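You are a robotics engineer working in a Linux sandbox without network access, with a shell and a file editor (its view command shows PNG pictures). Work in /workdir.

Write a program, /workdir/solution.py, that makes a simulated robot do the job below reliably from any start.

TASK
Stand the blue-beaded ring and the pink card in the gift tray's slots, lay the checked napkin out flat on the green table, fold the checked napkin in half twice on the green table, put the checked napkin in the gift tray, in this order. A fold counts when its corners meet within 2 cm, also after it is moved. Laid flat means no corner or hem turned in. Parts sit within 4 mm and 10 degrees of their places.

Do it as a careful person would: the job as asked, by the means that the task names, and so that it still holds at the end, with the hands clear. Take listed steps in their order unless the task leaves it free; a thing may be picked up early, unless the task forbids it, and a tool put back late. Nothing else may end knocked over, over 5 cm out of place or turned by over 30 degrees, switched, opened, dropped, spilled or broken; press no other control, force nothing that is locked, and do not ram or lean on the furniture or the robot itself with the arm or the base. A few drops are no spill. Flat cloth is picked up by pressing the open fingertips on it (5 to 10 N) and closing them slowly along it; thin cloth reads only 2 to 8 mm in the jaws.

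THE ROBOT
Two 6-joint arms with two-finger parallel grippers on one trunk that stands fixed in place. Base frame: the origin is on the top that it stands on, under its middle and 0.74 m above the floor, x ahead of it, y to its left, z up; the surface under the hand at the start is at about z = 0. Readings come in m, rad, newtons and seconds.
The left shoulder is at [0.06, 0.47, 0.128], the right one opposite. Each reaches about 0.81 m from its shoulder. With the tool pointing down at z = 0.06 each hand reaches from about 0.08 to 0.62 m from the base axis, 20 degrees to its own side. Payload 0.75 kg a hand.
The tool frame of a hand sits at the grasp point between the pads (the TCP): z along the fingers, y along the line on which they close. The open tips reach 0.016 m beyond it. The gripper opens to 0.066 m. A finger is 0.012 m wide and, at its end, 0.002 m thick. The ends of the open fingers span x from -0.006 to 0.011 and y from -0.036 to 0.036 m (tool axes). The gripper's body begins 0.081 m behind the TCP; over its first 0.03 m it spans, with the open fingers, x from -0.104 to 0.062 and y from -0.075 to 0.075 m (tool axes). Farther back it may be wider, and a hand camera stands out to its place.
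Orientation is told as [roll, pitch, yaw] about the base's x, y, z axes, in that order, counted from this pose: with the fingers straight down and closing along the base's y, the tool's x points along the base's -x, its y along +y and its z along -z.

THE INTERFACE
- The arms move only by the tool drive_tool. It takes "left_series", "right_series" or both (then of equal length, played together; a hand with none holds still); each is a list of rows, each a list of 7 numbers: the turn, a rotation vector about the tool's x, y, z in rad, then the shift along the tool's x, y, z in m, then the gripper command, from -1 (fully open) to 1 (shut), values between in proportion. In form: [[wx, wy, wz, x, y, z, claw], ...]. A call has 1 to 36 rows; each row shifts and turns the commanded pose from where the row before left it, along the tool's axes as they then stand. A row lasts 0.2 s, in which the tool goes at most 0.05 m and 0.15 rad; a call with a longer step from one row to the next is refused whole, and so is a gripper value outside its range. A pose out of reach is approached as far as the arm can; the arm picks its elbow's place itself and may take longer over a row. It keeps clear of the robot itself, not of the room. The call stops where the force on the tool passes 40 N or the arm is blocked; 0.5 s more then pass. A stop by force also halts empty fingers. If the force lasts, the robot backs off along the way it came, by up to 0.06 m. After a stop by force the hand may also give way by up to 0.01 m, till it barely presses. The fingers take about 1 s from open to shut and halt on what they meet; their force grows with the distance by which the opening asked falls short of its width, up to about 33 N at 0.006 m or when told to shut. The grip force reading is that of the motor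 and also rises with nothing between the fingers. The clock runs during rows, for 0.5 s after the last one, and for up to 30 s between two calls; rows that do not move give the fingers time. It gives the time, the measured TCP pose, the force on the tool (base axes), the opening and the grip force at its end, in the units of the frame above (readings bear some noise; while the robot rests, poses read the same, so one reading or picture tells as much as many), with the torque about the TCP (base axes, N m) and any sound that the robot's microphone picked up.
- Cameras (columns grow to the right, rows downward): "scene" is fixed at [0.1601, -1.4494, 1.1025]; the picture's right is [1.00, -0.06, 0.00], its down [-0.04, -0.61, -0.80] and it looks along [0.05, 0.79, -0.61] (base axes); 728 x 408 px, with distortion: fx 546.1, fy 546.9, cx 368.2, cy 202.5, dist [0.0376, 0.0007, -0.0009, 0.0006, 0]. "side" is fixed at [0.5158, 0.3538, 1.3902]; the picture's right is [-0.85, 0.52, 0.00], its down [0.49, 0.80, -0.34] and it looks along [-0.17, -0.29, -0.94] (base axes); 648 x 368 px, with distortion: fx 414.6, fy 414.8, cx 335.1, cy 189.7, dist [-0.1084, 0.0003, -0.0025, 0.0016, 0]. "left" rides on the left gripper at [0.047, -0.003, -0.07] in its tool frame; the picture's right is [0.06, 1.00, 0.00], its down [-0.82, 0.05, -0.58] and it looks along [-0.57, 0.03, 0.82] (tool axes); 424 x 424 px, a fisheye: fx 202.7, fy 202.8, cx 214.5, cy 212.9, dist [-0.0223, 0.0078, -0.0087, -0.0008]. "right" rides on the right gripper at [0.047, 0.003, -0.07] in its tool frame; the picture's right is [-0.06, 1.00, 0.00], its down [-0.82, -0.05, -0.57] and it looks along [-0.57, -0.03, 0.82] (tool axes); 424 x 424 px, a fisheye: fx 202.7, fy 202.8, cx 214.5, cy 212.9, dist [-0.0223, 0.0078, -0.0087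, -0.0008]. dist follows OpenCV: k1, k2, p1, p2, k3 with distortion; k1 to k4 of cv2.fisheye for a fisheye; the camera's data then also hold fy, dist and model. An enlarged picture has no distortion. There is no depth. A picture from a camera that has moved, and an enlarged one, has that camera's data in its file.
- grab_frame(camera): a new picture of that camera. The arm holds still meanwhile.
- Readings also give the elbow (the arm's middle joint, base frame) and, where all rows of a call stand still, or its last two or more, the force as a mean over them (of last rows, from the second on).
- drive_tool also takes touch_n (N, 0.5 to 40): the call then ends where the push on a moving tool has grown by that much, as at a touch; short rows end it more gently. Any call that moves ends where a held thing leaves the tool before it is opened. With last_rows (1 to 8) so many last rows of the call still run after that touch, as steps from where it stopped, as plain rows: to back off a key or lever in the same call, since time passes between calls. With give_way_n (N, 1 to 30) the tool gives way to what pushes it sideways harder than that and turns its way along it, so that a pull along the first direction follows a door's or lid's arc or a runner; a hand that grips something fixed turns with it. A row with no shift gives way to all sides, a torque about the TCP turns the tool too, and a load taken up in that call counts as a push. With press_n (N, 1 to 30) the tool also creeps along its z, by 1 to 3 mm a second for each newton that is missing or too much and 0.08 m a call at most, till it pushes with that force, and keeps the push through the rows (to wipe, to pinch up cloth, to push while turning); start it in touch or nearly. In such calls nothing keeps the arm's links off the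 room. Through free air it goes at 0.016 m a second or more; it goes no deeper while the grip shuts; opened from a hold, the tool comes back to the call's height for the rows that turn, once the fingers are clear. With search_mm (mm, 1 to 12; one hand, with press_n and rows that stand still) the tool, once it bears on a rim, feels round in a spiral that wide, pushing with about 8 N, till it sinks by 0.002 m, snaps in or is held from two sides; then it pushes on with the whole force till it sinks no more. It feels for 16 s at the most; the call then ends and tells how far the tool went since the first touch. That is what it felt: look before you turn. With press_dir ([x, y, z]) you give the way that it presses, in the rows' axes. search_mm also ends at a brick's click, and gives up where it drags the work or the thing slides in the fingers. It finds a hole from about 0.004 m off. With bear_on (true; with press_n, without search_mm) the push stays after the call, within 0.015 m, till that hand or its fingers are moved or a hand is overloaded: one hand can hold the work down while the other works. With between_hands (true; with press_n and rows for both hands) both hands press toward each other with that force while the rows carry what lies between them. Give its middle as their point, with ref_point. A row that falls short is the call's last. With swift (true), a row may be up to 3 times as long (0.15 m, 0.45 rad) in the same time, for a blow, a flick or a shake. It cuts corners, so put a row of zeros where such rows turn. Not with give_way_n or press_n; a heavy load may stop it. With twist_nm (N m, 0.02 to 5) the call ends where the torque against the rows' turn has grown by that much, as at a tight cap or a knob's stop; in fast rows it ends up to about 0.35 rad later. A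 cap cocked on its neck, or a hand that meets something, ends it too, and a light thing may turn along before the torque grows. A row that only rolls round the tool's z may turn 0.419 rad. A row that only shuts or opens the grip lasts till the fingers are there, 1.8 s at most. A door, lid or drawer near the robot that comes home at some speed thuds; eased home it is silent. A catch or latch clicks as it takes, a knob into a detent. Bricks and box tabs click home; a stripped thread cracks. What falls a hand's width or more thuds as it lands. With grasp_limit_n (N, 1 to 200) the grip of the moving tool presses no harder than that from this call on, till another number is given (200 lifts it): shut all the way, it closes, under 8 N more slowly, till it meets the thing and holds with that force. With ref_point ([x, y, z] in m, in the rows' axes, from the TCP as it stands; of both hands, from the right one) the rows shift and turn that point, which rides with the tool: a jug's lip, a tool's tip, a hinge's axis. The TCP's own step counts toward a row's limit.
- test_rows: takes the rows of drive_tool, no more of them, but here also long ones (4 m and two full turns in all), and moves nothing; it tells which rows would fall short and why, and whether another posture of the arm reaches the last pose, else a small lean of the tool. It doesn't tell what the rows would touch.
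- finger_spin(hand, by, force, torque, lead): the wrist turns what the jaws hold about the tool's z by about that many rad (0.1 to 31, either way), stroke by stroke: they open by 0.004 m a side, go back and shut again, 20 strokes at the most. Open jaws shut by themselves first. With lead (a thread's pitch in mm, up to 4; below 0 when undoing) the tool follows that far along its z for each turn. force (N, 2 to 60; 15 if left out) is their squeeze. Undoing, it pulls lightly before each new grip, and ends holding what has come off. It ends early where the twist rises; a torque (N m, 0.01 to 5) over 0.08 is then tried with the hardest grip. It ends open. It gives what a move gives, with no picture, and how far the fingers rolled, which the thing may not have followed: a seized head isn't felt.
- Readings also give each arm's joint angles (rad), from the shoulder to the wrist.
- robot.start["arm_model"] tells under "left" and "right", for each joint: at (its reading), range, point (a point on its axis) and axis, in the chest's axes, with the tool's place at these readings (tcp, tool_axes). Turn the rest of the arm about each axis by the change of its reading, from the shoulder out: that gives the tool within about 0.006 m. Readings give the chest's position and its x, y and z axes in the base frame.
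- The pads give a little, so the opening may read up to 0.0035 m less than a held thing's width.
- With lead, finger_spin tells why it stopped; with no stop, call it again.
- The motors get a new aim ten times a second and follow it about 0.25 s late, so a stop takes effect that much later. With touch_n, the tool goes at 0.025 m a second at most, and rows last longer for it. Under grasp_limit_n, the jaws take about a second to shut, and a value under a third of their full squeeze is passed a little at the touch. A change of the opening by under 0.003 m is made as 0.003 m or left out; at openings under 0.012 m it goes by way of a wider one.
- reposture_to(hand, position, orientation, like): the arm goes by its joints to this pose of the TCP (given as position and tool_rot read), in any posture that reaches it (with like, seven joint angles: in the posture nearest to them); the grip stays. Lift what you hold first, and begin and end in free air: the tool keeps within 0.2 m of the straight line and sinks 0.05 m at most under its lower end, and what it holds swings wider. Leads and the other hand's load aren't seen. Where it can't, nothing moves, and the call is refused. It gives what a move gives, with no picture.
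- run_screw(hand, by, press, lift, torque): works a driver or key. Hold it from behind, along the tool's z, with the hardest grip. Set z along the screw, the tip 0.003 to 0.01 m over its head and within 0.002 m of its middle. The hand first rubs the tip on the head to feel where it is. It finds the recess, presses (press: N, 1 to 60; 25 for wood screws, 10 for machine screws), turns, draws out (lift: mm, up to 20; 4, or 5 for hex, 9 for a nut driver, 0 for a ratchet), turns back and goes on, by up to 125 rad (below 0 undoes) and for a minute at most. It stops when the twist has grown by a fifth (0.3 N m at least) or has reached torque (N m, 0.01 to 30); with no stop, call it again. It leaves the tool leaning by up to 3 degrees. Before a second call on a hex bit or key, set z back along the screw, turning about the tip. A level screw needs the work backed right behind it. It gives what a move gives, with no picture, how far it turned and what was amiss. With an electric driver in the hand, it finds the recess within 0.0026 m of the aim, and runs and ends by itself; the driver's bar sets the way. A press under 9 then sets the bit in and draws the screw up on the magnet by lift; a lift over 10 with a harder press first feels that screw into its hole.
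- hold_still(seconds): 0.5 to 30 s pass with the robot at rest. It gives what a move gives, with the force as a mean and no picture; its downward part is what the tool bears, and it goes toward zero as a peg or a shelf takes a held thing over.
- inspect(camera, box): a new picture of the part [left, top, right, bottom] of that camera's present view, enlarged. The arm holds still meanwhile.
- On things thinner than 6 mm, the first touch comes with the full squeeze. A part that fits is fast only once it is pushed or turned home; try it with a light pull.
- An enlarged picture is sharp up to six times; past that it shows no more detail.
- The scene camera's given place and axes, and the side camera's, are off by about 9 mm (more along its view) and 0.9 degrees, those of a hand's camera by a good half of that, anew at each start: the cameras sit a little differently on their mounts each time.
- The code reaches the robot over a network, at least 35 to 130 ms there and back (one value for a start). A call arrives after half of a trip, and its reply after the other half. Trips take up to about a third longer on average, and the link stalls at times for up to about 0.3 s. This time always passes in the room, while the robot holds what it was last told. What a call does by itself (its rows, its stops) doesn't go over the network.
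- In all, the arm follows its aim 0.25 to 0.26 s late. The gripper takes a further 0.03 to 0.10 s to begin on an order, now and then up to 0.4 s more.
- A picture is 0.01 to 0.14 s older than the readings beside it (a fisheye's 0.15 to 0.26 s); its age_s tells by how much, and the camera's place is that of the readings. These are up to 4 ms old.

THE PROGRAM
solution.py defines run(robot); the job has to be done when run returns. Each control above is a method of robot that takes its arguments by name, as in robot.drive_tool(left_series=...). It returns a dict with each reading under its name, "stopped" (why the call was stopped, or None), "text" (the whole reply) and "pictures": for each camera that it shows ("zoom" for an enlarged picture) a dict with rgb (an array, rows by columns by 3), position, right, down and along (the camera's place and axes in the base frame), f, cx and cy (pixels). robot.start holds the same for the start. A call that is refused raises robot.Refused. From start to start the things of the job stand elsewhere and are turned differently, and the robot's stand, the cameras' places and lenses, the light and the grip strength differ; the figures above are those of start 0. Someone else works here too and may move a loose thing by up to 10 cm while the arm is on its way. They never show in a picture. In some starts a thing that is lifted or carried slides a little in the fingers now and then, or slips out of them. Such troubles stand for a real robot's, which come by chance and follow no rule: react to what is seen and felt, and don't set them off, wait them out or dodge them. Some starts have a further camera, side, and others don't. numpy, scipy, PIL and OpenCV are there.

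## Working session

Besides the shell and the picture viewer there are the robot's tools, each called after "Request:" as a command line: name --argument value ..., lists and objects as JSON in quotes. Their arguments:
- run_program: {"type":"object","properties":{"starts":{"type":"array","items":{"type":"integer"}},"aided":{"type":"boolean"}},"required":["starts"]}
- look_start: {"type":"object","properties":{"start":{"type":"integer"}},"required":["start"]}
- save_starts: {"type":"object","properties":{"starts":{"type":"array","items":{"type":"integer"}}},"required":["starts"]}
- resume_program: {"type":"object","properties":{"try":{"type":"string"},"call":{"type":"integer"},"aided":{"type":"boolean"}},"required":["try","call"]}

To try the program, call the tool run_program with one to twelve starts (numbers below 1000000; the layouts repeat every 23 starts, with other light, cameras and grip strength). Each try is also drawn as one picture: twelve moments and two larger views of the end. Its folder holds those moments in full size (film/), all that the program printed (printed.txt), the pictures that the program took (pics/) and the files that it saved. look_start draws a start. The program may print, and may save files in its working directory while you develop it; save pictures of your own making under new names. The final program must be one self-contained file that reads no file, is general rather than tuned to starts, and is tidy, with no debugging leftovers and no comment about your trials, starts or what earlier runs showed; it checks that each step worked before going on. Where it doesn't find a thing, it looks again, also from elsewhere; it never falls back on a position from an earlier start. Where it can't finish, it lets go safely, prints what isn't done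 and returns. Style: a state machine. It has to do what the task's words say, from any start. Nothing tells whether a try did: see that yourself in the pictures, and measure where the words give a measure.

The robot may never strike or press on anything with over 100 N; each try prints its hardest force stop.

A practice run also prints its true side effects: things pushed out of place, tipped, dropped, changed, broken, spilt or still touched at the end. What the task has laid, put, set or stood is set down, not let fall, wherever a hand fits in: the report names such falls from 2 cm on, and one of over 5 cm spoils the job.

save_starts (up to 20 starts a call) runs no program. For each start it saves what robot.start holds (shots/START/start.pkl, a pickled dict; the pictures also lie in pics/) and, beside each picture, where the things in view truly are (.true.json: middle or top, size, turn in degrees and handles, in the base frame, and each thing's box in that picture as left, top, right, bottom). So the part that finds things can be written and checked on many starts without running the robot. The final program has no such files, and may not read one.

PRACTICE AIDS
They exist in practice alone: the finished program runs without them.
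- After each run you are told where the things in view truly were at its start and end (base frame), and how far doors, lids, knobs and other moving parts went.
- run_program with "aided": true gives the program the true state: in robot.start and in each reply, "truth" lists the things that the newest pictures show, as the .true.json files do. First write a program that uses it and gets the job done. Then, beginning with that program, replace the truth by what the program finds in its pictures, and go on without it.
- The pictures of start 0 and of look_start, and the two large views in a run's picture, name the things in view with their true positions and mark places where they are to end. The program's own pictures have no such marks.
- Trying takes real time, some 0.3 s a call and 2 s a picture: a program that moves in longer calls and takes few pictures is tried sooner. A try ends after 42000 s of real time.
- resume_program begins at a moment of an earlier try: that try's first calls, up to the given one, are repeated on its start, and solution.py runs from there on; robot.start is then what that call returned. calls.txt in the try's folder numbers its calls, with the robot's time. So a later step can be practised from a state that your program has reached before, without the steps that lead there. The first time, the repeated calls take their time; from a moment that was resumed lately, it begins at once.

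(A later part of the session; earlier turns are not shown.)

```bash
cd /workdir && cat src/g_cloth.py
```

```text
from f_map import *

# ---------------------------------------------------------------------------- handling the napkin

HOVER = 0.08
TOUCH = 0.005               # height of fingertips that just touch the cloth
BENCH = np.array([0.39, 0.0, 0.0])      # where both hands work with ease
HOOK = [lambda *a: None]
LOG = lambda *a: HOOK[0](*a)


def overview(body, centre):
    """Look at the table round a point with both hands."""
    postures = {}
    for arm in body.arms:
        poses, costs = [], []
        for out, aside, z in itertools.product((0, 0.05, 0.1, 0.17, 0.25, 0.35), (0.14, 0.2), (0.3, 0.34)):
            near = at_height(centre, z) + arm.side * aside * Y
            tip = near + out * unit(at_height(arm.shoulder - near, 0))
            aim = at_height(centre, 0) + arm.side * 0.05 * Y - tip
            poses.append(Pose(tip, attitude(bearing(tip - arm.shoulder), np.arctan2(norm(aim[:2]), z), bearing(aim))))
            costs.append(2 * norm(aim[:2]))
        postures[arm] = body.ranked(arm, poses, costs)[0].q
    body.travel(postures, widths=dict.fromkeys(body.arms, OPEN))
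    return [body.look(arm) for arm in body.arms]


def level_choices(body, arm, tip, yaws, costs):
    """Poses at a point that have both fingertips level, easiest first."""
    out = tip - arm.shoulder
    ways = [(Pose(tip, attitude(yaw, lean)), cost) for yaw, cost in zip(yaws, costs)
            for lean in np.arange(-0.75, 0.76, 0.15) if lean * np.cos(yaw - bearing(out)) > -0.2 or norm(out[:2]) < 0.45]
    return body.ranked(arm, *zip(*ways))


def pinch_choices(body, arm, grip, askew=(0, 0.25, -0.25)):
    turns = np.tile(askew, 2)
    return level_choices(body, arm, at_height(grip.p, TOUCH),
                         grip.across + np.repeat([0.5, -0.5], len(askew)) * np.pi + turns, 1.5 * np.abs(turns))


def compatible(body, choices):
    """Pairs of a choice for each hand that keep the arms apart, easiest first."""
    balls = {arm: [arm.balls(choice.q) for choice in choices[arm]] for arm in body.arms}
    pairs = []
    for (a, u), (b, v) in itertools.product(*(zip(choices[arm], balls[arm]) for arm in body.arms)):
        gap = gap_between(u, v) - 0.012
        if gap > 0:
            pairs.append((a.cost + b.cost + np.exp(-gap / 0.02), dict(zip(body.arms, (a, b)))))
    return sorted(pairs, key=lambda pair: pair[0])


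def hovering(arm, pose, height=HOVER):
    above = shifted(pose, height * Z)
    return above if arm.solve(above) is not None else arm.upright(above.p, yaw_of(pose.R))


def holding(arms):
    return all(arm.gap > 0.0007 for arm in arms)


def pinch(body, poses, bite=BITE, force=4):
    """Pinch the cloth up at these poses; tells whether every hand has got it."""
    postures = {arm: arm.solve(hovering(arm, poses[arm])) if arm in poses else arm.parked for arm in body.arms}
    body.travel(postures, widths=dict.fromkeys(poses, bite))
    body.move({arm: shifted(pose, 0.01 * Z) for arm, pose in poses.items()}, step=0.025, rest=1)
    body.move(poses, step=0.008, rest=1, free=False)
    body.bear_down(list(poses), force)
    print(' press', [((a.pose.p - P.p) * 1e3).round(1).tolist() for a, P in poses.items()], [a.force[2].round() for a in poses])
    LOG('press', poses)
    body.grip(dict.fromkeys(poses, 0.0), pace=0.006)
    gaps = [a.gap for a in poses]
    LOG('shut', poses)
    for arm in poses:
        arm.push = np.zeros(3)
    try:
        body.move({arm: shifted(arm.aim, 0.018 * Z) for arm in poses}, step=0.004, free=False)
    except Stopped:
        print(' LOST')
    print(' shut', gaps, [a.gap for a in poses])
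    return holding(poses)


def open_along(body, arms, way, further, width):
    """Open the jaws with the rear fingers staying put, then stroke on along a way."""
    count = int(width / 0.008)
    paths = {arm: [shifted(arm.aim, way * width / 2 * (i + 1) / count) for i in range(count)] for arm in arms}
    tracks = {arm: [(q, width * (i + 1) / count) for i, q in enumerate(plan)]
              for arm, plan in body.plan(paths, {arm: arm.goal for arm in arms}).items()}
    body.play(tracks, free=False)
    LOG('open', arms)
    if further:
        body.move({arm: shifted(arm.aim, way * further) for arm in arms}, step=0.008, free=False)


def withdraw(body, arms):
    for arm in arms:
        arm.push = np.zeros(3)
    body.follow({arm: [shifted(arm.aim, 0.02 * Z), hovering(arm, arm.aim)] for arm in arms}, step=0.025)


def carried(ways, least=0.0, spacing=0.08):
    """Upright poses along equally long lists of points and yaws, one list for each arm."""
    paths = {arm: [] for arm in ways}
    for k in range(len(next(iter(ways.values()))) - 1):
        count = int(max(norm(way[k + 1][0] - way[k][0]) for way in ways.values()) / spacing) + 1
        for arm, way in ways.items():
            (a, u), (b, v) = way[k:k + 2]
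            paths[arm] += [arm.upright(a + (b - a) * t, u + (v - u) * t, least) for t in np.arange(1, count + 1) / count]
    return paths


def trail_lines(body, arm):
    """Where the far corner of a trailed napkin may come to lie, and the way it is trailed; best first."""
    x, y, angle = np.array(list(itertools.product(np.arange(0.2, 0.56, 0.03), np.arange(-0.12, 0.13, 0.03),
                                                  np.arange(0, 2 * np.pi, 0.15)))).T
    tails, alongs = np.c_[x, y, 0 * x], np.c_[np.cos(angle), np.sin(angle), 0 * x]
    covered = (tails[:, None] + np.array([0, 0.13, 0.13, 0.28, 0.28, 0.45])[:, None] * alongs[:, None]
               + np.array([0, 0.11, -0.11, 0.07, -0.07, 0])[:, None] * np.cross(Z, alongs)[:, None])
    cost = (20 * np.maximum(0.035 - body.room.distance(covered).min(1), 0)
            + 8 * np.maximum(norm((covered[:, -1] - arm.shoulder)[:, :2]) - 0.58, 0)
            + 8 * np.maximum(norm((tails - arm.shoulder)[:, :2]) - 0.55, 0)
            + 8 * np.maximum(0.15 - covered[..., 0].min(1), 0) + 4 * norm(tails + 0.08 * alongs - [0.31, 0, 0]))
    return [(tails[i], alongs[i]) for i in np.argsort(cost)[:3]]


def plan_trail(body, top):
    """A pinch, and a path that lifts the napkin by it and trails it out across the table."""
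    for corner in sorted(top.corners(), key=lambda corner: -norm(corner.p - top.middle) - 0.1 * corner.true):
        grips = (Grip(corner.p - bite * corner.outward, bearing(corner.outward) + turn)
                 for bite in np.arange(0.03, 0.09, 0.004) for turn in (np.pi / 2, 0))
        grip = next(filter(top.has_room, grips), None)
        for arm in sorted(body.arms, key=lambda arm: norm(corner.p - arm.shoulder) - 0.2 * arm.side) if grip else ():
            for choice, (tail, along) in itertools.product(pinch_choices(body, arm, grip)[:6], trail_lines(body, arm)):
                yaw = yaw_of(choice.pose.R)
                last = yaw + wrap(bearing(along) - bearing(corner.outward))
                over = at_height((grip.p + top.middle) / 2, 0.2)
                way = [(at_height(grip.p, 0.03), yaw), (over, yaw), (at_height(top.middle, 0.47), (3 * yaw + last) / 4),
                       (at_height(tail - 0.03 * along, 0.49), last), (at_height(tail + 0.03 * along, 0.4), last),
                       (at_height(tail + 0.4 * along, 0.03), last), (at_height(tail + 0.43 * along, TOUCH), last)]
                path = carried({arm: way})
                try:
                    body.plan(path, {arm: choice.q}, 0.08, skip=["arms"])
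                    return {arm: choice.pose}, path
                except Trouble as t:
                    print(' no trail', t)
    raise Trouble("no corner of the napkin is within reach")


class Lay:
    """Lifts the napkin by two points and lays it down behind the hands.

    The hands come down on either side of the point edge, with the cloth trailing toward back."""

    def __init__(self, body, choices, middle, turn, edge, back, hang, run, roll=0.0):
        self.body, self.edge, self.back, self.roll = body, edge, back, roll
        self.poses = {arm: choice.pose for arm, choice in choices.items()}
        left, right = (self.poses[arm].p for arm in body.arms)
        self.span, angle, start = norm(left - right), bearing(left - right), (left + right) / 2
        self.yaws = {arm: yaw_of(pose.R) - angle for arm, pose in self.poses.items()}
        self.square = angle + turn
        aloft = at_height(edge + 0.4 * run * back, hang + 0.06)
        self.up = [(start + 0.02 * Z, angle), (at_height((start + middle) / 2, 0.5 * hang), angle),
                   (at_height((middle + aloft) / 2, hang), angle + turn / 2), (aloft, self.square)]
        self.down = self.up[-1:] + [(at_height(edge + behind * back, z), self.square) for behind, z in (
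            (run, hang + 0.06), (run - 0.04, hang - 0.02), (0.85 * hang, 0.75 * hang), (0.07, 0.06))]
        plans = body.plan(self.abreast(self.up, self.span), {arm: choice.q for arm, choice in choices.items()}, 0.08)
        self.descent(self.span, {arm: plan[-1] for arm, plan in plans.items()}, 0.08)

    def abreast(self, stops, span):
        """Paths of both hands, a span apart, through a list of their middle and the bearing from right to left."""
        return carried({arm: [(middle + arm.side * span / 2 * heading(angle), self.yaws[arm] + angle)
                              for middle, angle in stops] for arm in self.body.arms}, 0.45 if span < 0.24 else 0.0)

    def descent(self, span, starts, step):
        """Joint angles that lay the cloth down, and end with the leading fingertips on the table."""
        body = self.body
        ends = {arm: level_choices(body, arm, at_height(self.edge, TOUCH + 0.001) + arm.side * span / 2 * heading(self.square),
                                   [self.yaws[arm] + self.square], [0.0]) for arm in body.arms}
        for _, choices in compatible(body, ends)[:4]:
            paths = self.abreast(self.down, span)
            for arm, choice in choices.items():
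                end = Pose(choice.pose.p, rot(self.roll * np.cross(self.back, Z)) @ choice.pose.R)
                paths[arm] += [shifted(end, 0.022 * Z + 0.015 * self.back), shifted(end, 0.01 * Z - 0.004 * self.back), end]
            try:
                return body.plan(paths, starts, step)
            except Trouble as t:
                print(' no descent', t)
        raise Trouble("the hands can't lay the napkin down there")

    def apart(self):
        return norm(self.body.left.pose.p - self.body.right.pose.p)

    def draw_taut(self):
        """Part the hands till the cloth holds them back; returns how far apart they then are."""
        for span in np.arange(self.span + 0.014, 1.3 * SIDE, 0.014):
            self.body.follow(self.abreast(self.up[-1:] * 2, span), step=0.004, free=False)
            print('  taut', round(span, 3), round(self.apart(), 4), [a.force[1].round() for a in self.body.arms], [a.gap for a in self.body.arms])
            if span - self.apart() > 0.008:
                return self.apart()
        raise Trouble("the napkin is not held by both hands")

    def run(self, stretch):
        self.body.follow(self.abreast(self.up, self.span), step=0.033, rest=1)
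        span = self.draw_taut() if stretch else self.span + 0.002
        LOG('taut', [])
        self.body.run(self.descent(span, {arm: arm.goal for arm in self.body.arms}, 0.028), rest=1, free=False)
        LOG('laid', [])
        return span


def first_lay(options):
    """The cheapest of several lays, given by cost and arguments, that the arms can carry out."""
    for _, arguments in sorted(options, key=lambda option: option[0])[:10]:
        try:
            return Lay(*arguments)
        except Trouble as t:
            print(' no lay', t)
    return None


def plan_spread(body, grips, middle, place):
    options = []
    for ends in (grips, grips[::-1]):
        turn = wrap(np.pi / 2 - bearing(ends[0].p - ends[1].p))
        back = np.sign(np.cross(heading(ends[0].across), ends[0].p - ends[1].p)[2]) * X
        edge = place - (SIDE / 2 - 0.075) * back
        run = abs(np.clip(edge[0] + 0.46 * back[0], 0.16, 0.65) - edge[0])
        if abs(turn) < 2.0:
            pairs = compatible(body, {arm: pinch_choices(body, arm, grip)[:14] for arm, grip in zip(body.arms, ends)})
            options += [(cost + 0.3 * abs(turn), (body, choices, middle, turn, edge, back, 0.33, run, 0.14))
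                        for cost, choices in pairs]
    return first_lay(options)


def spread(body, lay):
    span = lay.run(stretch=True)
    body.bear_down(body.arms, 4)
    open_along(body, body.arms, -lay.back, 0.02, BITE)
    withdraw(body, body.arms)
    return span


def plan_fold(body, grips, middle, edge, back):
    options = []
    for ends in (grips, grips[::-1]):
        turn = wrap(bearing(back) + np.pi / 2 - bearing(ends[0].p - ends[1].p), np.pi)
        pairs = compatible(body, {arm: pinch_choices(body, arm, grip, [0])[:14] for arm, grip in zip(body.arms, ends)})
        options += [(cost, (body, choices, middle, turn, edge, back, 0.15, 0.22)) for cost, choices in pairs]
    return first_lay(options)


def fold(body, lay):
    lay.run(stretch=False)
    body.settle({arm: shifted(arm.aim, 0.003 * Z) for arm in body.arms}, 0.0015, 1)
    open_along(body, body.arms, -lay.back, 0.03, 0.03)
    withdraw(body, body.arms)


def fold_grips(corners, along, inset=0.013):
    """Grips at the middles of those two sides of the napkin that run about along a direction."""
    k = np.argmax(np.abs(unit(np.roll(corners, -1, 0) - corners)[:2] @ along))
    a, b, c, d = np.roll(corners, -k, 0)
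    first, second = (a + b) / 2, (c + d) / 2
    inward = unit(second - first)
    return [Grip(first + inset * inward, bearing(b - a)), Grip(second - inset * inward, bearing(c - d))]
```

```bash
cd /workdir && cat src/h_parts.py && cat solution.py dev/parts.py dev/harness.py dev/aided.py dev/fake.py dev/dry.py dev/dry.sh dev/last.sh
```

```text
from g_cloth import *

# ---------------------------------------------------------------------------- handling the rigid things

# A thing's box in the room, shape and edges, and its height with all on it. For a grasp: the fingertips'
# height, the opening beforehand and the width that is held.
Item = namedtuple("Item", "box shape edges top height opening width")
ITEMS = {"ring": Item("ring", RING, ring_edges, RING.top, 0.051, OPEN, 0.058),
         "card": Item("stand", STAND, wood_edges(STAND), CARD_TOP, 0.042, 0.02, 0.001),
         "full stand": Item("stand", STAND, wood_edges(STAND), CARD_TOP, 0.009, 0.046, 0.031),
         "stand": Item("stand", STAND, wood_edges(STAND), STAND.top, 0.009, 0.046, 0.031),
         "block": Item("block", BLOCK, wood_edges(BLOCK), BLOCK.top, 0.01, 0.052, 0.037)}
FOOT = 0.078                    # length of the ring's and the card's lower edge
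SLOT_LIP, SLOT_FLOOR = 0.025, 0.013
CARD_FOOT = 0.008               # height of the card's lower edge in its stand


def look_at(body, arm, target, toward, distance=0.17):
    """A picture of the table round a point, with the fingers leaning about toward a bearing."""
    poses, costs = [], []
    for lean, way, turn in itertools.product((0.1, 0.4, 0.7), np.arange(0, 6, np.pi / 4), (0, 1.2, -1.2)):
        R = attitude(bearing(target - arm.shoulder) + turn, lean, way)
        poses.append(Pose(at_height(target, 0.04) - R @ [arm.mount.p[0], 0, distance], R))
        costs.append(3 * norm(lean * heading(way) - 0.35 * heading(toward)))
    for choice in body.ranked(arm, poses, costs)[:4]:
        try:
            body.travel(body.alone(arm, choice.q), widths={arm: OPEN})
            return [body.look(arm)]
        except Stopped:
            raise
        except Trouble:
            continue
    return []


def spot(room, name, pictures, centre, side):
    search = Search(pictures, room, centre, side)
    if name == "ring":
        return search.ring()
    if name in ("card", "full stand"):
        return search.stand()
    item = ITEMS[name]
    return search.empty(item.shape, [box for key, box in room.boxes.items() if key in {"stand", "block"} - {item.box}])


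def note_place(room, name, frame):
    item = ITEMS[name]
    room.boxes[item.box] = Box(at_height(frame.p, 0), bearing(frame.R[:, 0]), item.shape.size, item.top)


def find(body, name, pictures, near):
    """Find a thing in these pictures, or else by looking round a point in widening circles."""
    places = [near + radius * heading(angle) for radius, angles in ((0, (0, 0)), (0.12, (0, 2, 4)), (0.3, range(6)))
              for angle in angles]
    places = [p for p in places if body.room.on_table(p) > 0.03]
    pictures = list(pictures)
    for k, place in enumerate(places):
        box = spot(body.room, name, pictures, near, 0.4 if k < 4 else 0.8) if len(pictures) > 1 else None
        if box:
            return note_place(body.room, name, frame_of(box))
        arm = min(body.arms, key=lambda arm: norm(place - arm.shoulder))
        pictures += look_at(body, arm, place, bearing(place - arm.shoulder) + 1.5 * (-1) ** k)
    raise Trouble(f"the {name} is nowhere to be seen")


def measure(body, arm, name, frame, spread=STANDING):
    """A thing's frame as a close look shows it, or None if it isn't about there."""
    item = ITEMS[name]
    picture = body.zoom(arm, frame.p + frame.R[:, 2] * (item.shape.top - 0.01), 0.065)
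    seen, agreeing = refine(picture, frame, item.edges, spread)
    LOG('fit', picture, name, seen, agreeing, frame)
    return seen if agreeing > 0.45 else None


def load_of(name, held):
    """Balls round a thing in the hand."""
    item = ITEMS[name]
    length, radius, foot = {"ring": (0.092, 0.011, 0), "card": (FOOT + 0.004, 0.008, 0)}.get(name, (0.108, 0.018, -0.004))
    balls = [[x, 0, z, radius] for x in np.linspace(radius - length / 2, length / 2 - radius, 5)
             for z in np.linspace(foot + radius, max(item.top - radius, foot + radius), 4)]
    balls = np.array(balls + [[0, 0, 0.062, 0.03]] * (name == "ring"))
    return np.c_[held.p + balls[:, :3] @ held.R.T, balls[:, 3]]


def grasp_choices(body, arm, name, frame, goals):
    """Poses to grasp a thing at, from which the hand can rise clear of it and bring it to one of its goals."""
    item, width = ITEMS[name], arm.width
    skip, rise, choices = [item.box, "napkin"], item.top + 0.025 - item.height, []
    arm.width = item.opening
    for lean, askew, turn in itertools.product(sorted(np.arange(-12, 13) * 0.075, key=abs),
                                               (0, 0.25, -0.25) if name == "ring" else [0], (0, np.pi)):
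        awkward = 4 * lean ** 2 + 0.5 * lean + 4 * abs(askew)
        if any(choice.cost < awkward for choice in choices):
            continue
        grasp = Pose(item.height * Z, attitude(turn + askew, lean))
        here = [body.ranked(arm, [shifted(compose(frame, grasp), up * Z)], skip=skip) for up in (0, rise)]
        there = all(here) and body.ranked(arm, [compose(goal, grasp) for goal in goals], skip=skip)
        if there:
            choices.append(Choice(awkward + here[1][0].cost + there[0].cost, grasp, here[1][0].q))
    arm.width = width
    return sorted(choices, key=lambda choice: choice.cost)


def take(body, arm, name, goals):
    """Grasp a thing where it stands; returns its frame in the hand."""
    item, room = ITEMS[name], body.room
    skip = [item.box, "napkin"]
    for _ in range(4):
        frame = frame_of(room.boxes[item.box])
        choices = grasp_choices(body, arm, name, frame, goals)
        if not choices:
            raise Trouble(f"the {name} is out of the {arm.name} hand's reach")
        _, grasp, above = choices[0]
        body.travel(body.alone(arm, above), widths={arm: item.opening})
        hover, seen = arm.aim, measure(body, arm, name, frame)
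        if seen:
            note_place(room, name, seen)
            pose = compose(seen, grasp)
            body.follow({arm: [Pose(at_height(pose.p, z), pose.R) for z in (item.top + 0.015, item.top + 0.002)]},
                        step=0.006, rest=1, skip=skip)
            seen = measure(body, arm, name, seen)
        if seen:
            body.move({arm: compose(seen, grasp)}, step=0.008, rest=1, skip=skip)
            LOG('at', arm, compose(inverse(compose(seen, grasp)), arm.pose))
            body.grip({arm: max(item.width - 0.012, 0.0)})
            LOG('gripped', arm)
            if -0.004 < arm.gap - item.width < 0.002:
                seen = measure(body, arm, name, seen, LOOSE if name == "ring" else STANDING)
                if seen:
                    note_place(room, name, seen)
                    return in_jaws(arm, name, seen)
            body.grip({arm: item.opening})
        body.move({arm: hover}, step=0.015, skip=skip)
        find(body, name, [], frame.p)
    raise Trouble(f"the {name} could not be grasped")


def in_jaws(arm, name, frame):
    """A grasped thing's frame in the hand. The card's has its origin at its lower edge, flat between the pads."""
    held = compose(inverse(arm.pose), frame)
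    if name != "card":
        return held
    up = unit(held.R[:, 2] * [1, 0, 1])
    across = np.sign(held.R[1, 1]) * Y
    return Pose(held.p * [1, 0, 1] + CARD_FOOT * up, np.array([np.cross(across, up), across, up]).T)


def plan_carry(body, arm, ends, skip):
    """Joint angles that carry the load to one of these poses, as low as the way allows."""
    start = arm.aim
    for rise, aside, end in itertools.product((0.016, 0.04, 0.065, 0.1), (0, 0.06, -0.06, 0.13, -0.13), ends):
        z = max(start.p[2] + rise, end.p[2])
        first, last = Pose(at_height(start.p, z), start.R), Pose(at_height(end.p, z), end.R)
        middle = shifted(blend(first, last, 0.5), aside * np.cross(Z, unit(last.p - first.p)))
        try:
            up = body.plan({arm: [first]}, {arm: arm.goal}, 0.008, skip)[arm]
            over = body.plan({arm: [middle, last]}, {arm: up[-1]}, 0.025)[arm]
            if min(body.clearance({arm: q}) for q in up[-1:] + over) > 0.004:
                return up + over + body.plan({arm: [end]}, {arm: over[-1]}, 0.008, skip)[arm]
        except Trouble:
            continue
    raise Trouble("no free way to carry it")


def carry(body, arm, name, held, frames):
    """Carry a grasped thing till it has one of these frames; returns its frame in the hand as it then is."""
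    room = body.room
    lifted = room.boxes.pop(ITEMS[name].box)
    if name == "card":
        note_place(room, "stand", frame_of(lifted))
    arm.load = load_of(name, held)
    ends = body.ranked(arm, [compose(frame, inverse(held)) for frame in frames], skip=["napkin"])
    body.run({arm: plan_carry(body, arm, [end.pose for end in ends[:6]], ["napkin"] + ["stand"] * (name == "card"))}, rest=1)
    if name == "card":
        return held
    seen = measure(body, arm, name, compose(arm.pose, held), LOOSE)
    if not seen:
        raise Trouble(f"the {name} is not in the hand as it was grasped")
    return in_jaws(arm, name, seen)


def let_go(body, arm, name, skip):
    item = ITEMS[name]
    body.grip({arm: item.opening}, pace=0.004)
    arm.load, arm.push = Arm.load, np.zeros(3)
    body.move({arm: shifted(arm.aim, (item.top + 0.025 - item.height) * Z)}, step=0.012, skip=skip)


def put_down(body, arm, name, held):
    frame = compose(arm.aim, held)
    level = Pose(at_height(frame.p, 0.002), rot(bearing(frame.R[:, 0]) * Z))
    body.follow({arm: [compose(shifted(level, up * Z), inverse(held)) for up in (0.006, 0)]},
                step=0.004, free=False, skip=["napkin"])
    body.bear_down([arm], 3)
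    frame = compose(arm.pose, held)
    LOG('down', arm, frame)
    let_go(body, arm, name, ["napkin"])
    note_place(body.room, name, frame)


def hand_over_places(room, name):
    """Frames on free table between the hands."""
    places = [np.array([x, y, 0.0]) for x in (0.26, 0.21, 0.31, 0.36) for y in (-0.01, -0.06)]
    place = max(places, key=lambda p: min(room.distance(p, [ITEMS[name].box]), 0.12) - 0.1 * norm(p - places[0]))
    return [Pose(place + 0.012 * Z, rot(yaw * Z)) for yaw in np.arange(0, 6.2, np.pi / 4)]


def both_ways(frame, lift):
    return [compose(frame, Pose(lift * Z, rot(turn * Z))) for turn in (0, np.pi)]


def bring(body, arm, name, frames):
    held = take(body, arm, name, frames)
    put_down(body, arm, name, carry(body, arm, name, held, frames))


def insert(body, arm, held, slot):
    """Dip one end of the part into the slot, slide it to the slot's end, right it and lower it.

    Returns how far above the slot's floor it came to rest."""
    def pose(z, along, tilt):
        corner = Pose(np.array([FOOT / 2 + along, 0, z]), rot(tilt * Y))
        return compose(compose(compose(slot, corner), Pose(-FOOT / 2 * X, np.eye(3))), inverse(held))

    def state(tag):
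        LOG('slot', arm, tag, compose(inverse(slot), compose(compose(arm.pose, held), Pose(FOOT / 2 * X, np.eye(3)))))

    skip, tilt, dip = ["tray"], 0.12, SLOT_LIP - 0.005
    body.follow({arm: [pose(0.042, -0.004, tilt), pose(0.033, -0.004, tilt)]}, step=0.005, rest=1, skip=skip)
    state('hover')
    body.move({arm: pose(dip, -0.004, tilt)}, step=0.003, rest=1, free=False, skip=skip)
    state('dip')
    body.move({arm: pose(dip, 0.0025, tilt)}, step=0.0015, free=False, skip=skip)
    state('slid')
    body.follow({arm: [pose(dip, 0.0025, t) for t in np.linspace(tilt, 0, 7)[1:]]}, free=False, skip=skip)
    state('right')
    body.move({arm: pose(SLOT_FLOOR + 0.001, 0.0, 0.0)}, step=0.002, free=False, skip=skip)
    state('low')
    body.bear_down([arm], 2)
    state('home')
    return compose(arm.pose, held).p[2] - SLOT_FLOOR


def slot_in(body, arm, name, tray):
    slot = slot_frame(tray, name)
    held = take(body, arm, name, both_ways(slot, SLOT_FLOOR))
    short = -0.03 * np.sign(held.R[0, 0]) * X
    held = carry(body, arm, name, held, [compose(frame, Pose(short, np.eye(3))) for frame in both_ways(slot, 0.046)])
    picture = body.zoom(arm, slot.p + 0.03 * Z - compose(arm.pose, held).R @ short, 0.05)
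    seen, agreeing = refine(picture, slot, slot_edges(name), (0.005, 0.005, 0.001, 1e-4, 1e-4, 0.02), arm.load)
    LOG('fit', picture, 'slot', seen, agreeing, slot)
    if agreeing > 0.5:
        slot = Pose(at_height(seen.p, 0), seen.R)
    slot = max(both_ways(slot, 0.0), key=lambda frame: frame.R[:, 0] @ compose(arm.pose, held).R[:, 0])
    insert(body, arm, held, slot)
    let_go(body, arm, name, ["tray"])
    body.room.boxes[name + " in tray"] = Box(slot.p, bearing(slot.R[:, 0]), ITEMS[name].shape.size, ITEMS[name].top + 0.013)
    return slot
import sys; sys.path.insert(0,'/workdir/dev')
from parts import *
@guarded
def run(robot):
    d,b,pics,tray=startup(robot); L,R=b.arms; room=b.room
    d.save('boot',tray)
    bring(b,L,'ring',hand_over_places(room,'ring'))
    d.save('ring',tray)
    slot=slot_in(b,R,'ring',tray)
    measure(b,R,'ring',shifted(slot,SLOT_FLOOR*Z),LOOSE)
    home=frame_of(room.boxes['stand'])
    bring(b,L,'full stand',hand_over_places(room,'stand'))
    d.save('card',tray)
    slot=slot_in(b,R,'card',tray)
    for k,dx in enumerate((0.07,-0.05)):
        c=b.ranked(R,[Pose(slot.p+[-dx,0,0.11],attitude(y,l)) for y in (0.0,) for l in (0,0.2,0.4)])
        if c and not type(robot).__name__=='Fake':
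            b.travel({R:c[0].q},widths={R:OPEN}); p=b.zoom(R,slot.p+0.05*Z,0.07); LOG('fit',p,'view',slot,0,slot)
    bring(b,L,'stand',both_ways(home,0.012))
    b.travel({a:a.parked for a in b.arms})
    d.save('parts',tray)
    print('end',int(d.t),*[tr(d,n) for n in NAMES])
from aided import *
from h_parts import *
NAMES={'ring':'blue-beaded ring','card':'pink card','stand':'card stand','block':'ring block','full stand':'card stand'}
def tr(d,n):
    t=d.truth[NAMES[n]]; return '%s %s y%.0f t%.0f'%(n,(np.array(t['centre'])*1e3).round().astype(int),t['yaw'],t['tilt'])
def hook(d,b,extra=True):
    cur=['ring']; store=[]
    def log(tag,*a):
        if tag=='fit':
            p,name,f,q,f0=a; os.makedirs('v',exist_ok=True); cv2.imwrite(f'v/{d.n:03d}_{name.replace(" ","")}_{p.arm.name}.png',fitpic(p)[...,::-1])
            if name in NAMES: cur[0]=name
            store.append((d.n,name,p.arm.name,p.data,p.q,p.width,f,dict(d.truth))); b.robot=None; pickle.dump((b,store),open('fits.pkl','wb')); b.robot=d
            print(f' {d.n} fit {p.arm.name[0]} {name} {told(f,f0)} q{q:.2f} m{1e3*np.median(abs(refine.last[1])) if len(refine.last[1]) else 9:.2f}', '|',tr(d,cur[0]))
        elif tag=='gripped': print(f' {d.n} gripped {a[0].gap} lean {np.degrees(np.arccos(-a[0].pose.R[2,2])):.0f}')
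        elif tag=='at': print(f' {d.n} at',told(a[1]))
        elif tag=='down': print(f' {d.n} down',told(a[1]))
        elif tag=='slot':
            p=d.inspect(camera='right',box=[150,150,270,270]); print(f' {d.n} {a[1]}',told(a[2]),a[0].force.round(),'|',tr(d,cur[0]))
    HOOK[0]=log
def startup(robot):
    d,b,pics,tray=boot(robot); room=b.room
    for k in ('blue-beaded ring','pink card','ring block','card stand','gift tray'): room.boxes.pop(k,None)
    room.boxes['tray']=Box(at_height(tray,0),tray[2],TRAY_SIZE,0.031)
    hook(d,b)
    if type(robot).__name__=='Fake':
        import h_parts
        for n in('ring','full stand','block'):
            t=d.truth[NAMES[n]]; note_place(room,n,Pose(np.array(t['centre']),rot(np.radians(t['yaw'])*Z)))
        c=np.array(d.truth['checked napkin']['corners']); (x,y),size,ang=cv2.minAreaRect(c[:,:2].astype(np.float32))
        h_parts.refine=lambda p,f,*a,**k:(f,1.0); HOOK[0]=lambda *a:None
        g=b.grip
        def grip(w,*a,**k):
            g(w,*a,**k)
            for arm,v in w.items(): arm.gap={0.046:0.057,0.019:0.03,0.025:0.036,0:0.0003}.get(round(v,3),v) if not k else v
        b.grip=grip; b.bear_down=lambda *a:None; d.save=lambda *a:None
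    else:
        left=[p for p in pics if p.arm is b.left]
        for n in('ring','full stand','block'): find(b,n,left,np.array([0.18,0.27,0])); print(' found',told(frame_of(room.boxes[ITEMS[n].box])),tr(d,n))
        top=TopView(left,room,0.02); (x,y),size,ang=cv2.minAreaRect(top.outline[:,:2].astype(np.float32))
    room.boxes['napkin']=Box(np.array([x,y,0]),np.radians(ang),size,0.08)
    return d,b,pics,tray
import sys,os,time,pickle,glob
sys.path.insert(0,'/workdir/src')
import numpy as np
np.set_printoptions(precision=4,suppress=True,linewidth=200)
class Dev:
    """logs calls; keeps the newest truth"""
    def __init__(s,robot,base=0):
        s._r=robot; s.start=robot.start; s.Refused=robot.Refused; s.n=base; s.truth={}; s.body=None; s.moves=[]; s.t=robot.start.get('t',0); s.t0=time.time()
        s._truth(robot.start)
    def _truth(s,r):
        for t in r.get('truth') or []: s.truth[t['name']+('_top' if 'top' in t else '')]=t
    def __getattr__(s,name):
        f=getattr(s._r,name)
        def call(**k):
            r=f(**k); s.n+=1; s._truth(r); s.t=r.get('t',s.t)
            if 'text' in r and name not in('grab_frame','inspect'):
                std=('t','position','tool_rot','force','moment','grip_width','gripper_force','joint angles','elbow','chest position','chest axes','mean force','stops so far','hardest press of base, trunk or arm so far')
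                ex=[l for l in r['text'].split('\n') if l and l.split(':')[0].replace('left_','').replace('right_','') not in std and 'joints allow' not in l]
                if ex: print('   !!',s.n,ex)
            return r
        return call
    def save(s,name,obj):
        b=s.body; b.robot=None
        pickle.dump((s.n,s.start,s.truth,b,obj),open(name+'.pkl','wb')); b.robot=s
        print('CHECKPOINT',name,'call',s.n,'t',s.t,'real',round(time.time()-s.t0))
def begin(robot):
    sys.stdout=open('out.txt','w',buffering=1)
    return Dev(robot)
def resume(robot,path):
    d=begin(robot); d.n,d.start,T,d.body,obj=pickle.load(open(path,'rb')); d.truth={**T,**d.truth}; d.body.robot=d
    return d,d.body,obj
def film(d,tag,cams=('side','scene'),at=None,half=0.25):
    import cv2
    from cam import Cam
    for c in cams:
        if c not in d.start['pictures']: continue
        C=Cam(d.start['pictures'][c]); at=np.array([0.35,0.05,0.1] if at is None else at); u=C.proj(at); h=C.f[0]*half/np.linalg.norm(at-C.p); H,W=C.rgb.shape[:2]
        box=[int(max(0,u[0]-h*1.2)),int(max(0,u[1]-h)),int(min(W,u[0]+h*1.2)),int(min(H,u[1]+h))]
        im=d.inspect(camera=c,box=box)['pictures']['zoom']['rgb']
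        os.makedirs('v',exist_ok=True); cv2.imwrite(f'v/{d.n:03d}_{tag}_{c}.png',im[...,::-1])
def keep(d,tag,pic):
    import cv2
    os.makedirs('v',exist_ok=True); cv2.imwrite(f'v/{d.n:03d}_{tag}_{pic.arm.name}.png',pic.data['rgb'][...,::-1])
from harness import *
from e_body import *
def room_from_truth(b,d):
    for k in ('blue-beaded ring','pink card','ring block','card stand','gift tray'):
        t=d.truth.get(k)
        if t: b.room.boxes[k]=Box(np.array(t['centre']),np.radians(t['yaw']),t['size'][:2],t['foot_top_z'][1])
def boot(robot):
    d=begin(robot); b=d.body=Body(d)
    fake=type(robot).__name__=='Fake'
    if fake: robot.body=b; sys.stdout=sys.__stdout__
    for a in b.arms: b.synchronise(a)
    pics=survey(b)
    if fake:
        t=d.truth['green table_top']['top']; table=np.array([0,0.745,t[1]+0.62,0.08,0.62-t[1]]); tray=np.r_[d.truth['gift tray']['centre'][:2],0]; m=0
    else:
        tray=guess_tray(pics); table,tray,m=calibrate(b.arms,pics,tray)
    for a in b.arms: b.greens[a]=np.median([p.green for p in pics if p.arm is a],0)
    b.room.table=table; room_from_truth(b,d)
    print(table,tray,m)
    return d,b,pics,tray
def nap(d,tag=''):
    t=d.truth['checked napkin']; print(tag,'t',d.t,'call',d.n,'real',round(time.time()-d.t0),t.get('own_corners'),t.get('lies_open'),t.get('top_z'))
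    return np.array(t['own_corners']),np.array(t['centre'])
from g_cloth import *
def draw(tv,truth=None,marks=(),crop=0.27):
    im=np.clip(tv.rgb*[140,160,125],0,255).astype(np.uint8)[...,::-1]; im=cv2.resize(im,None,fx=2,fy=2)
    u=lambda p: tuple(int(round(v)) for v in tv.cells(p)*2+0.5)
    if tv.area:
        o=tv.outline
        for p in o[::2]: cv2.circle(im,u(p),0,(0,255,255),-1)
        for c in tv.corners():
            col=(0,0,255) if c.true>0.45 else (0,0,0); cv2.line(im,u(c.p),u(c.p+0.02*c.outward),col,2)
            cv2.putText(im,str(int(np.degrees(c.angle))),u(c.p+0.025*c.outward),0,0.4,col,1)
        for k,h in enumerate(tv.hems()[:3]):
            col=[(0,128,255),(0,200,0),(200,200,0)][k]
            for g in h.grips: cv2.line(im,u(g.p-BITE/2*heading(g.across)),u(g.p+BITE/2*heading(g.across)),col,2 if k==0 else 1)
            cv2.putText(im,'%.2f'%h.merit,u((h.grips[0].p+h.grips[1].p)/2),0,0.55,(0,0,0),2); cv2.line(im,u(h.grips[0].p),u(h.grips[1].p),col,1)
        mid=u((o.min(0)+o.max(0))/2)
    else: mid=(im.shape[1]//2,im.shape[0]//2)
    for i,p in enumerate([] if truth is None else truth): cv2.circle(im,u(p),5,(255,0,255),1); cv2.putText(im,str(i),u(p),0,0.45,(255,0,255),1)
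    for p in marks: cv2.drawMarker(im,u(p),(0,140,255),0,12,2)
    h=int(crop*1000); return cv2.getRectSubPix(im,(2*h,2*h),mid)[::-1,::-1].copy() if 0 else cv2.getRectSubPix(im,(2*h,2*h),mid)

def logged(d,b,tag,pics,marks=(),**k):
    tv=TopView(pics,b.room,**k); C,c=nap(d,tag) if 'own_corners' in d.truth['checked napkin'] else (None,None)
    os.makedirs('v',exist_ok=True); cv2.imwrite(f'v/{d.n:03d}_{tag}_top.png',draw(tv,C,marks))
    b.robot=None; pickle.dump((b,[(p.arm.name,p.data,p.q,p.width) for p in pics],C),open(f'v/{d.n:03d}_{tag}.pkl','wb')); b.robot=d
    return tv
def load_view(f):
    b,P,C=pickle.load(open(f,'rb')); pics=[]
    for name,data,q,w in P:
        a=getattr(b,name); a.q=q; a.gap=w; pics.append(Picture(a,data,b.greens[a]))
    return b,pics,C
def guarded(go):
    def run(robot):
        try: go(robot)
        except Exception:
            import traceback; e=sys.exc_info(); print('FAIL',repr(e[1])[:200],'<'.join(f'{f.name}:{f.lineno}' for f in traceback.extract_tb(e[2])[:0:-1]))
    return run
def startno():
    import re; m=re.search(r'start(\d+)',os.getcwd()); return int(m.group(1)) if m else 0

def shots(d,b,tray):
    """close pictures of ring, card and slots"""
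    L,R=b.arms; out=[]
    ring,card=(d.truth[k] for k in('blue-beaded ring','pink card'))
    navy=at_height(tray,0.035)+0.1225*heading(tray[2])+0.0575*heading(tray[2]+np.pi/2); pink=navy-0.115*heading(tray[2]+np.pi/2)
    for t,turn,slot,ryaw in((ring,0,navy,0),(ring,np.pi/2,navy,1.5),(card,np.pi/2,pink,0),(card,0,pink,1.5)):
        p=at_height(t['centre'],0.125); yaw=np.radians(t['yaw'])+turn
        cl=b.ranked(L,[L.upright(p,yaw+h) for h in(0,np.pi)]); cr=b.ranked(R,[R.upright(slot+0.06*Z,ryaw)])
        if not cl: continue
        b.travel({L:cl[0].q,R:cr[0].q})
        for a,q,r in((L,np.array(t['centre']),0.07),(R,slot,0.065)):
            z=b.zoom(a,q,r); out.append((a.name,t['name'],z.data,z.q,z.width)); keep(d,'shot',z)
    b.robot=None; pickle.dump((b,out,d.truth,tray),open('shots.pkl','wb')); b.robot=d

def fitpic(p,frame=None,size=300):
    im=p.data['rgb'].copy(); e,m=refine.last
    for u,k in zip(e.pixels,m): cv2.circle(im,tuple(np.round(u).astype(int).tolist()),2,(0,255,0) if abs(k)<0.0007 else (255,0,0),-1)
    return im
def told(f,g=None):
    if g is not None: f=compose(inverse(g),f)
    return '%s %s'%((f.p*1e3).round(1),np.degrees(rotvec(f.R)).round(1))
"""a kinematic stand-in for the robot: checks that plans run"""
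import sys,pickle,json,glob
sys.path[:0]=['/workdir/src','/workdir/dev']
from e_body import *
class Fake:
    class Refused(Exception): pass
    def __init__(s,k):
        s.start=pickle.load(open(f'/workdir/shots/{k}/start.pkl','rb')); s.t=0
        T={}
        for f in glob.glob(f'/workdir/shots/{k}/**/*.true.json',recursive=True):
            j=json.load(open(f)); j=j if isinstance(j,list) else j.get('things',j)
            for t in j: T[t['name']+('_top' if 'top' in t else '')]=t
        s.start['truth']=list(T.values())
        s.arms={n:Arm(s.start,n) for n in('left','right')}; s.q={n:a.q for n,a in s.arms.items()}; s.cmd={n:a.reading for n,a in s.arms.items()}; s.w={n:OPEN for n in s.arms}
        s.body=None
    def reply(s,**k):
        r=dict(stopped=None,text='',t=s.t,pictures={},**k)
        for n,a in s.arms.items():
            q=s.q[n]
            if s.body: q=getattr(s.body,n).goal
            p,R=a.chain(q)[0]
            r[n+'_position']=list(p-R@TIP); r[n+'_tool_rot']=list(Rotation.from_matrix(R@DOWN).as_euler('xyz')); r[n+'_joint angles']=list(np.insert(q,2,0)); r[n+'_grip_width']=max(s.w[n],0.003); r[n+'_force']=[0,0,0]
        return r
    def drive_tool(s,**k):
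        for n,a in s.arms.items():
            for r in k.get(n+'_series',[]):
                r=np.array(r); assert norm(r[:3])<=0.15 and norm(r[3:6])<=0.05 and abs(r[6])<=1,r
                s.w[n]=(1-r[6])/2*OPEN
        s.t+=0.6+0.2*max(len(v) for n,v in k.items() if n.endswith('series'))
        return s.reply()
    def reposture_to(s,**k): return s.reply()
    def hold_still(s,seconds): s.t+=seconds; return s.reply()
    def grab_frame(s,camera):
        r=s.reply(); r['pictures'][camera]=s.start['pictures'][camera]; return r
    def inspect(s,camera,box):
        r=s.reply(); r['pictures']['zoom']=s.start['pictures'][camera]; return r
import sys,os; sys.path[:0]=['/workdir','/workdir/dev']
from fake import *
import solution
os.makedirs('/tmp/dry',exist_ok=True); os.chdir('/tmp/dry')
for k in map(int,sys.argv[1:]):
    print('=== start',k); solution.run(Fake(k))
#!/bin/bash
cd /workdir/dev; export OMP_NUM_THREADS=1 OPENBLAS_NUM_THREADS=1
echo "$@" | tr ' ' '\n' | xargs -P2 -I{} sh -c 'python dry.py {} 2>&1 | grep -v "CHECK\|^\[" | cut -c1-200 | tr "\n" " " | sed "s/\(end [0-9]*\).*/\1/; s/=== start//"; echo' | grep . | sort -n
#!/bin/bash
cd /workdir; r=$(ls -dt runs/0*_start* | head -1); echo $r; cat $r/out.txt | sed 's/np.float64//g; s/array//g' | cut -c1-${3:-220}; python mont.py ${1:-4} ${2:-380} $r/v/*.png
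```

View /workdir/start0/pics/000_side.png

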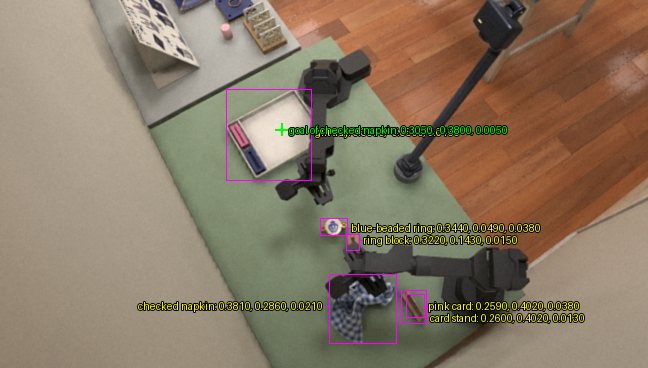

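```bash
cd /workdir && ls runs | tr '\n' ' '; echo; ls runs/026_start0 runs/022_start6; cat runs/022_start6/solution.py; echo ------; cat runs/021_start6/solution.py; echo -----; cat runs/012_start6/solution.py; ls shots | tr '\n' ' '
```

```text
003_start3 004_start3 004_start4 004_start5 004_start6 005_start3 005_start5 006_start3 006_start7 007_start1 007_start10 007_start11 007_start13 007_start16 007_start18 007_start3 007_start4 007_start5 007_start7 007_start8 007_start9 008_start1 008_start10 008_start14 008_start2 008_start3 008_start4 008_start5 008_start6 008_start8 008_start9 009_start1 009_start10 009_start11 009_start14 009_start16 009_start2 009_start3 009_start4 009_start5 009_start6 009_start8 009_start9 010_start6 011_start6 012_start6 013_start6 014_start6 015_start6 016_start6 017_start6 018_start6 019_start6 020_start6 021_start6 022_start6 023_start10 023_start3 023_start4 023_start9 024_start0 024_start11 024_start14 024_start2 024_start20 024_start5 024_start6 024_start8 025_start2 025_start20 025_start6 026_start0 026_start11 026_start13 026_start14 026_start18 026_start19 026_start2 026_start20 026_start3 026_start5 026_start7 026_start8 027_start0 028_start8 029_start8 
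runs/022_start6:
calls.txt
film
film.png
out.txt
pics
printed.txt
solution.py
v

runs/026_start0:
boot.pkl
calls.txt
film
film.png
fits.pkl
out.txt
pics
printed.txt
ring.pkl
solution.py
v
import sys; sys.path.insert(0,'/workdir/dev')
from two import *
@guarded
def run(robot):
    d,b,q=resume(robot,'/workdir/runs/021_start6/fold1.pkl'); L,R=b.arms
    c=q[0]; u=unit(c[1]-c[0]); mid=(c[0]+c[1])/2; inward=np.cross(Z,u)
    b.room.boxes.pop('gift tray')
    pose=pinch_choices(b,R,Grip(mid+0.026*inward,bearing(u)),[0])[0].pose; print(pose)
    down(b,R,pose,0.048,4); four(d,b,R,'down')
    b.grip({R:0.0},pace=0.006); four(d,b,R,'shut')
    R.push=np.zeros(3)
    b.move({R:shifted(R.aim,0.018*Z)},step=0.004,free=False)
    yaw=yaw_of(pose.R)-bearing(u)
    for k,p in enumerate(([0.305,-0.12,0.06],[0.305,-0.25,0.06],[0.305,-0.34,0.055],[0.305,-0.40,0.018])):
        b.move({R:R.upright(np.array(p),yaw)},step=0.02,free=False); four(d,b,R,'go',False); film(d,'go',cams=('scene',),at=[0.31,p[1]+0.05,0.02],half=0.15)
    b.move({R:Pose(np.array([0.305,-0.405,0.011]),attitude(yaw))},step=0.005,free=False); b.bear_down([R],3)
    b.grip({R:0.048},pace=0.008); four(d,b,R,'open')
    withdraw(b,[R]); b.move({R:R.upright(np.array([0.27,-0.36,0.22]),0.5)}); four(d,b,R,'end')
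    film(d,'end',cams=('scene','side'),at=[0.31,-0.33,0.0],half=0.15)
------
import sys; sys.path.insert(0,'/workdir/dev')
from aided import *
import g_cloth
@guarded
def run(robot):
    d,b,q=resume(robot,'/workdir/runs/012_start6/fold0.pkl'); L,R=b.arms
    def log(tag,arms):
        if tag in('open','shut'):
            for a in arms: keep(d,tag,b.look(a))
        if tag in('taut','laid'): film(d,tag,cams=('scene','side'),at=[0.31,0,0.1 if tag=='taut' else 0.03],half=0.18); nap(d,tag)
    g_cloth.LOG=log
    lay=plan_fold(b,fold_grips(q[0],Y,0.018),q[0].mean(0),np.array([0.305,-0.02,0]),Y)
    print([(P.p,P.R[:,2]) for P in lay.poses.values()])
    if not pinch(b,lay.poses,0.048): return
    fold(b,lay)
    tv=logged(d,b,f'fold1',overview(b,np.array([0.31,0,0]))); print('area',tv.area,tv.quad())
    film(d,'end',cams=('scene','side'),at=[0.31,0.03,0.0],half=0.15)
    d.save('fold1',tv.quad())
-----
import sys; sys.path.insert(0,'/workdir/dev')
from aided import *
import g_cloth
@guarded
def run(robot):
    d,b,(area,centre)=resume(robot,'/workdir/runs/009_start6/it2.pkl'); L,R=b.arms
    def log(tag,arms):
        if tag in('open',):
            for a in arms: keep(d,tag,b.look(a))
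        if tag in('taut','laid'): film(d,tag,cams=('scene',),at=[0.36,0,0.15 if tag=='taut' else 0.03])
    g_cloth.LOG=log
    tv=logged(d,b,'a',[b.look(a) for a in b.arms])
    for it in range(2):
        hem=min(tv.hems()[:4],key=lambda h:(h.grips[0].p+h.grips[1].p)[0]*(1 if it==0 else -1))
        lay=plan_spread(b,hem.grips,tv.middle,BENCH)
        if not pinch(b,lay.poses): return
        print('span',spread(b,lay))
        tv=logged(d,b,f'it{it}',overview(b,BENCH)); print('area',tv.area,tv.quad())
        d.save(f'it{it}',tv.quad())
        if tv.area>0.111: break
    for k,(along,edge,back) in enumerate(((X,np.array([0.24,0,0]),X),(Y,np.array([0.305,-0.07,0]),Y))):
        lay=plan_fold(b,fold_grips(tv.quad()[0],along,0.013+0.005*k),tv.middle,edge,back)
        if not pinch(b,lay.poses): return
        fold(b,lay)
        tv=logged(d,b,f'fold{k}',overview(b,np.array([0.31,0,0]))); print('area',tv.area,tv.quad())
        d.save(f'fold{k}',tv.quad())
0 1 10 11 12 13 14 15 16 17 18 19 2 20 21 22 3 4 5 6 7 8 9 
```

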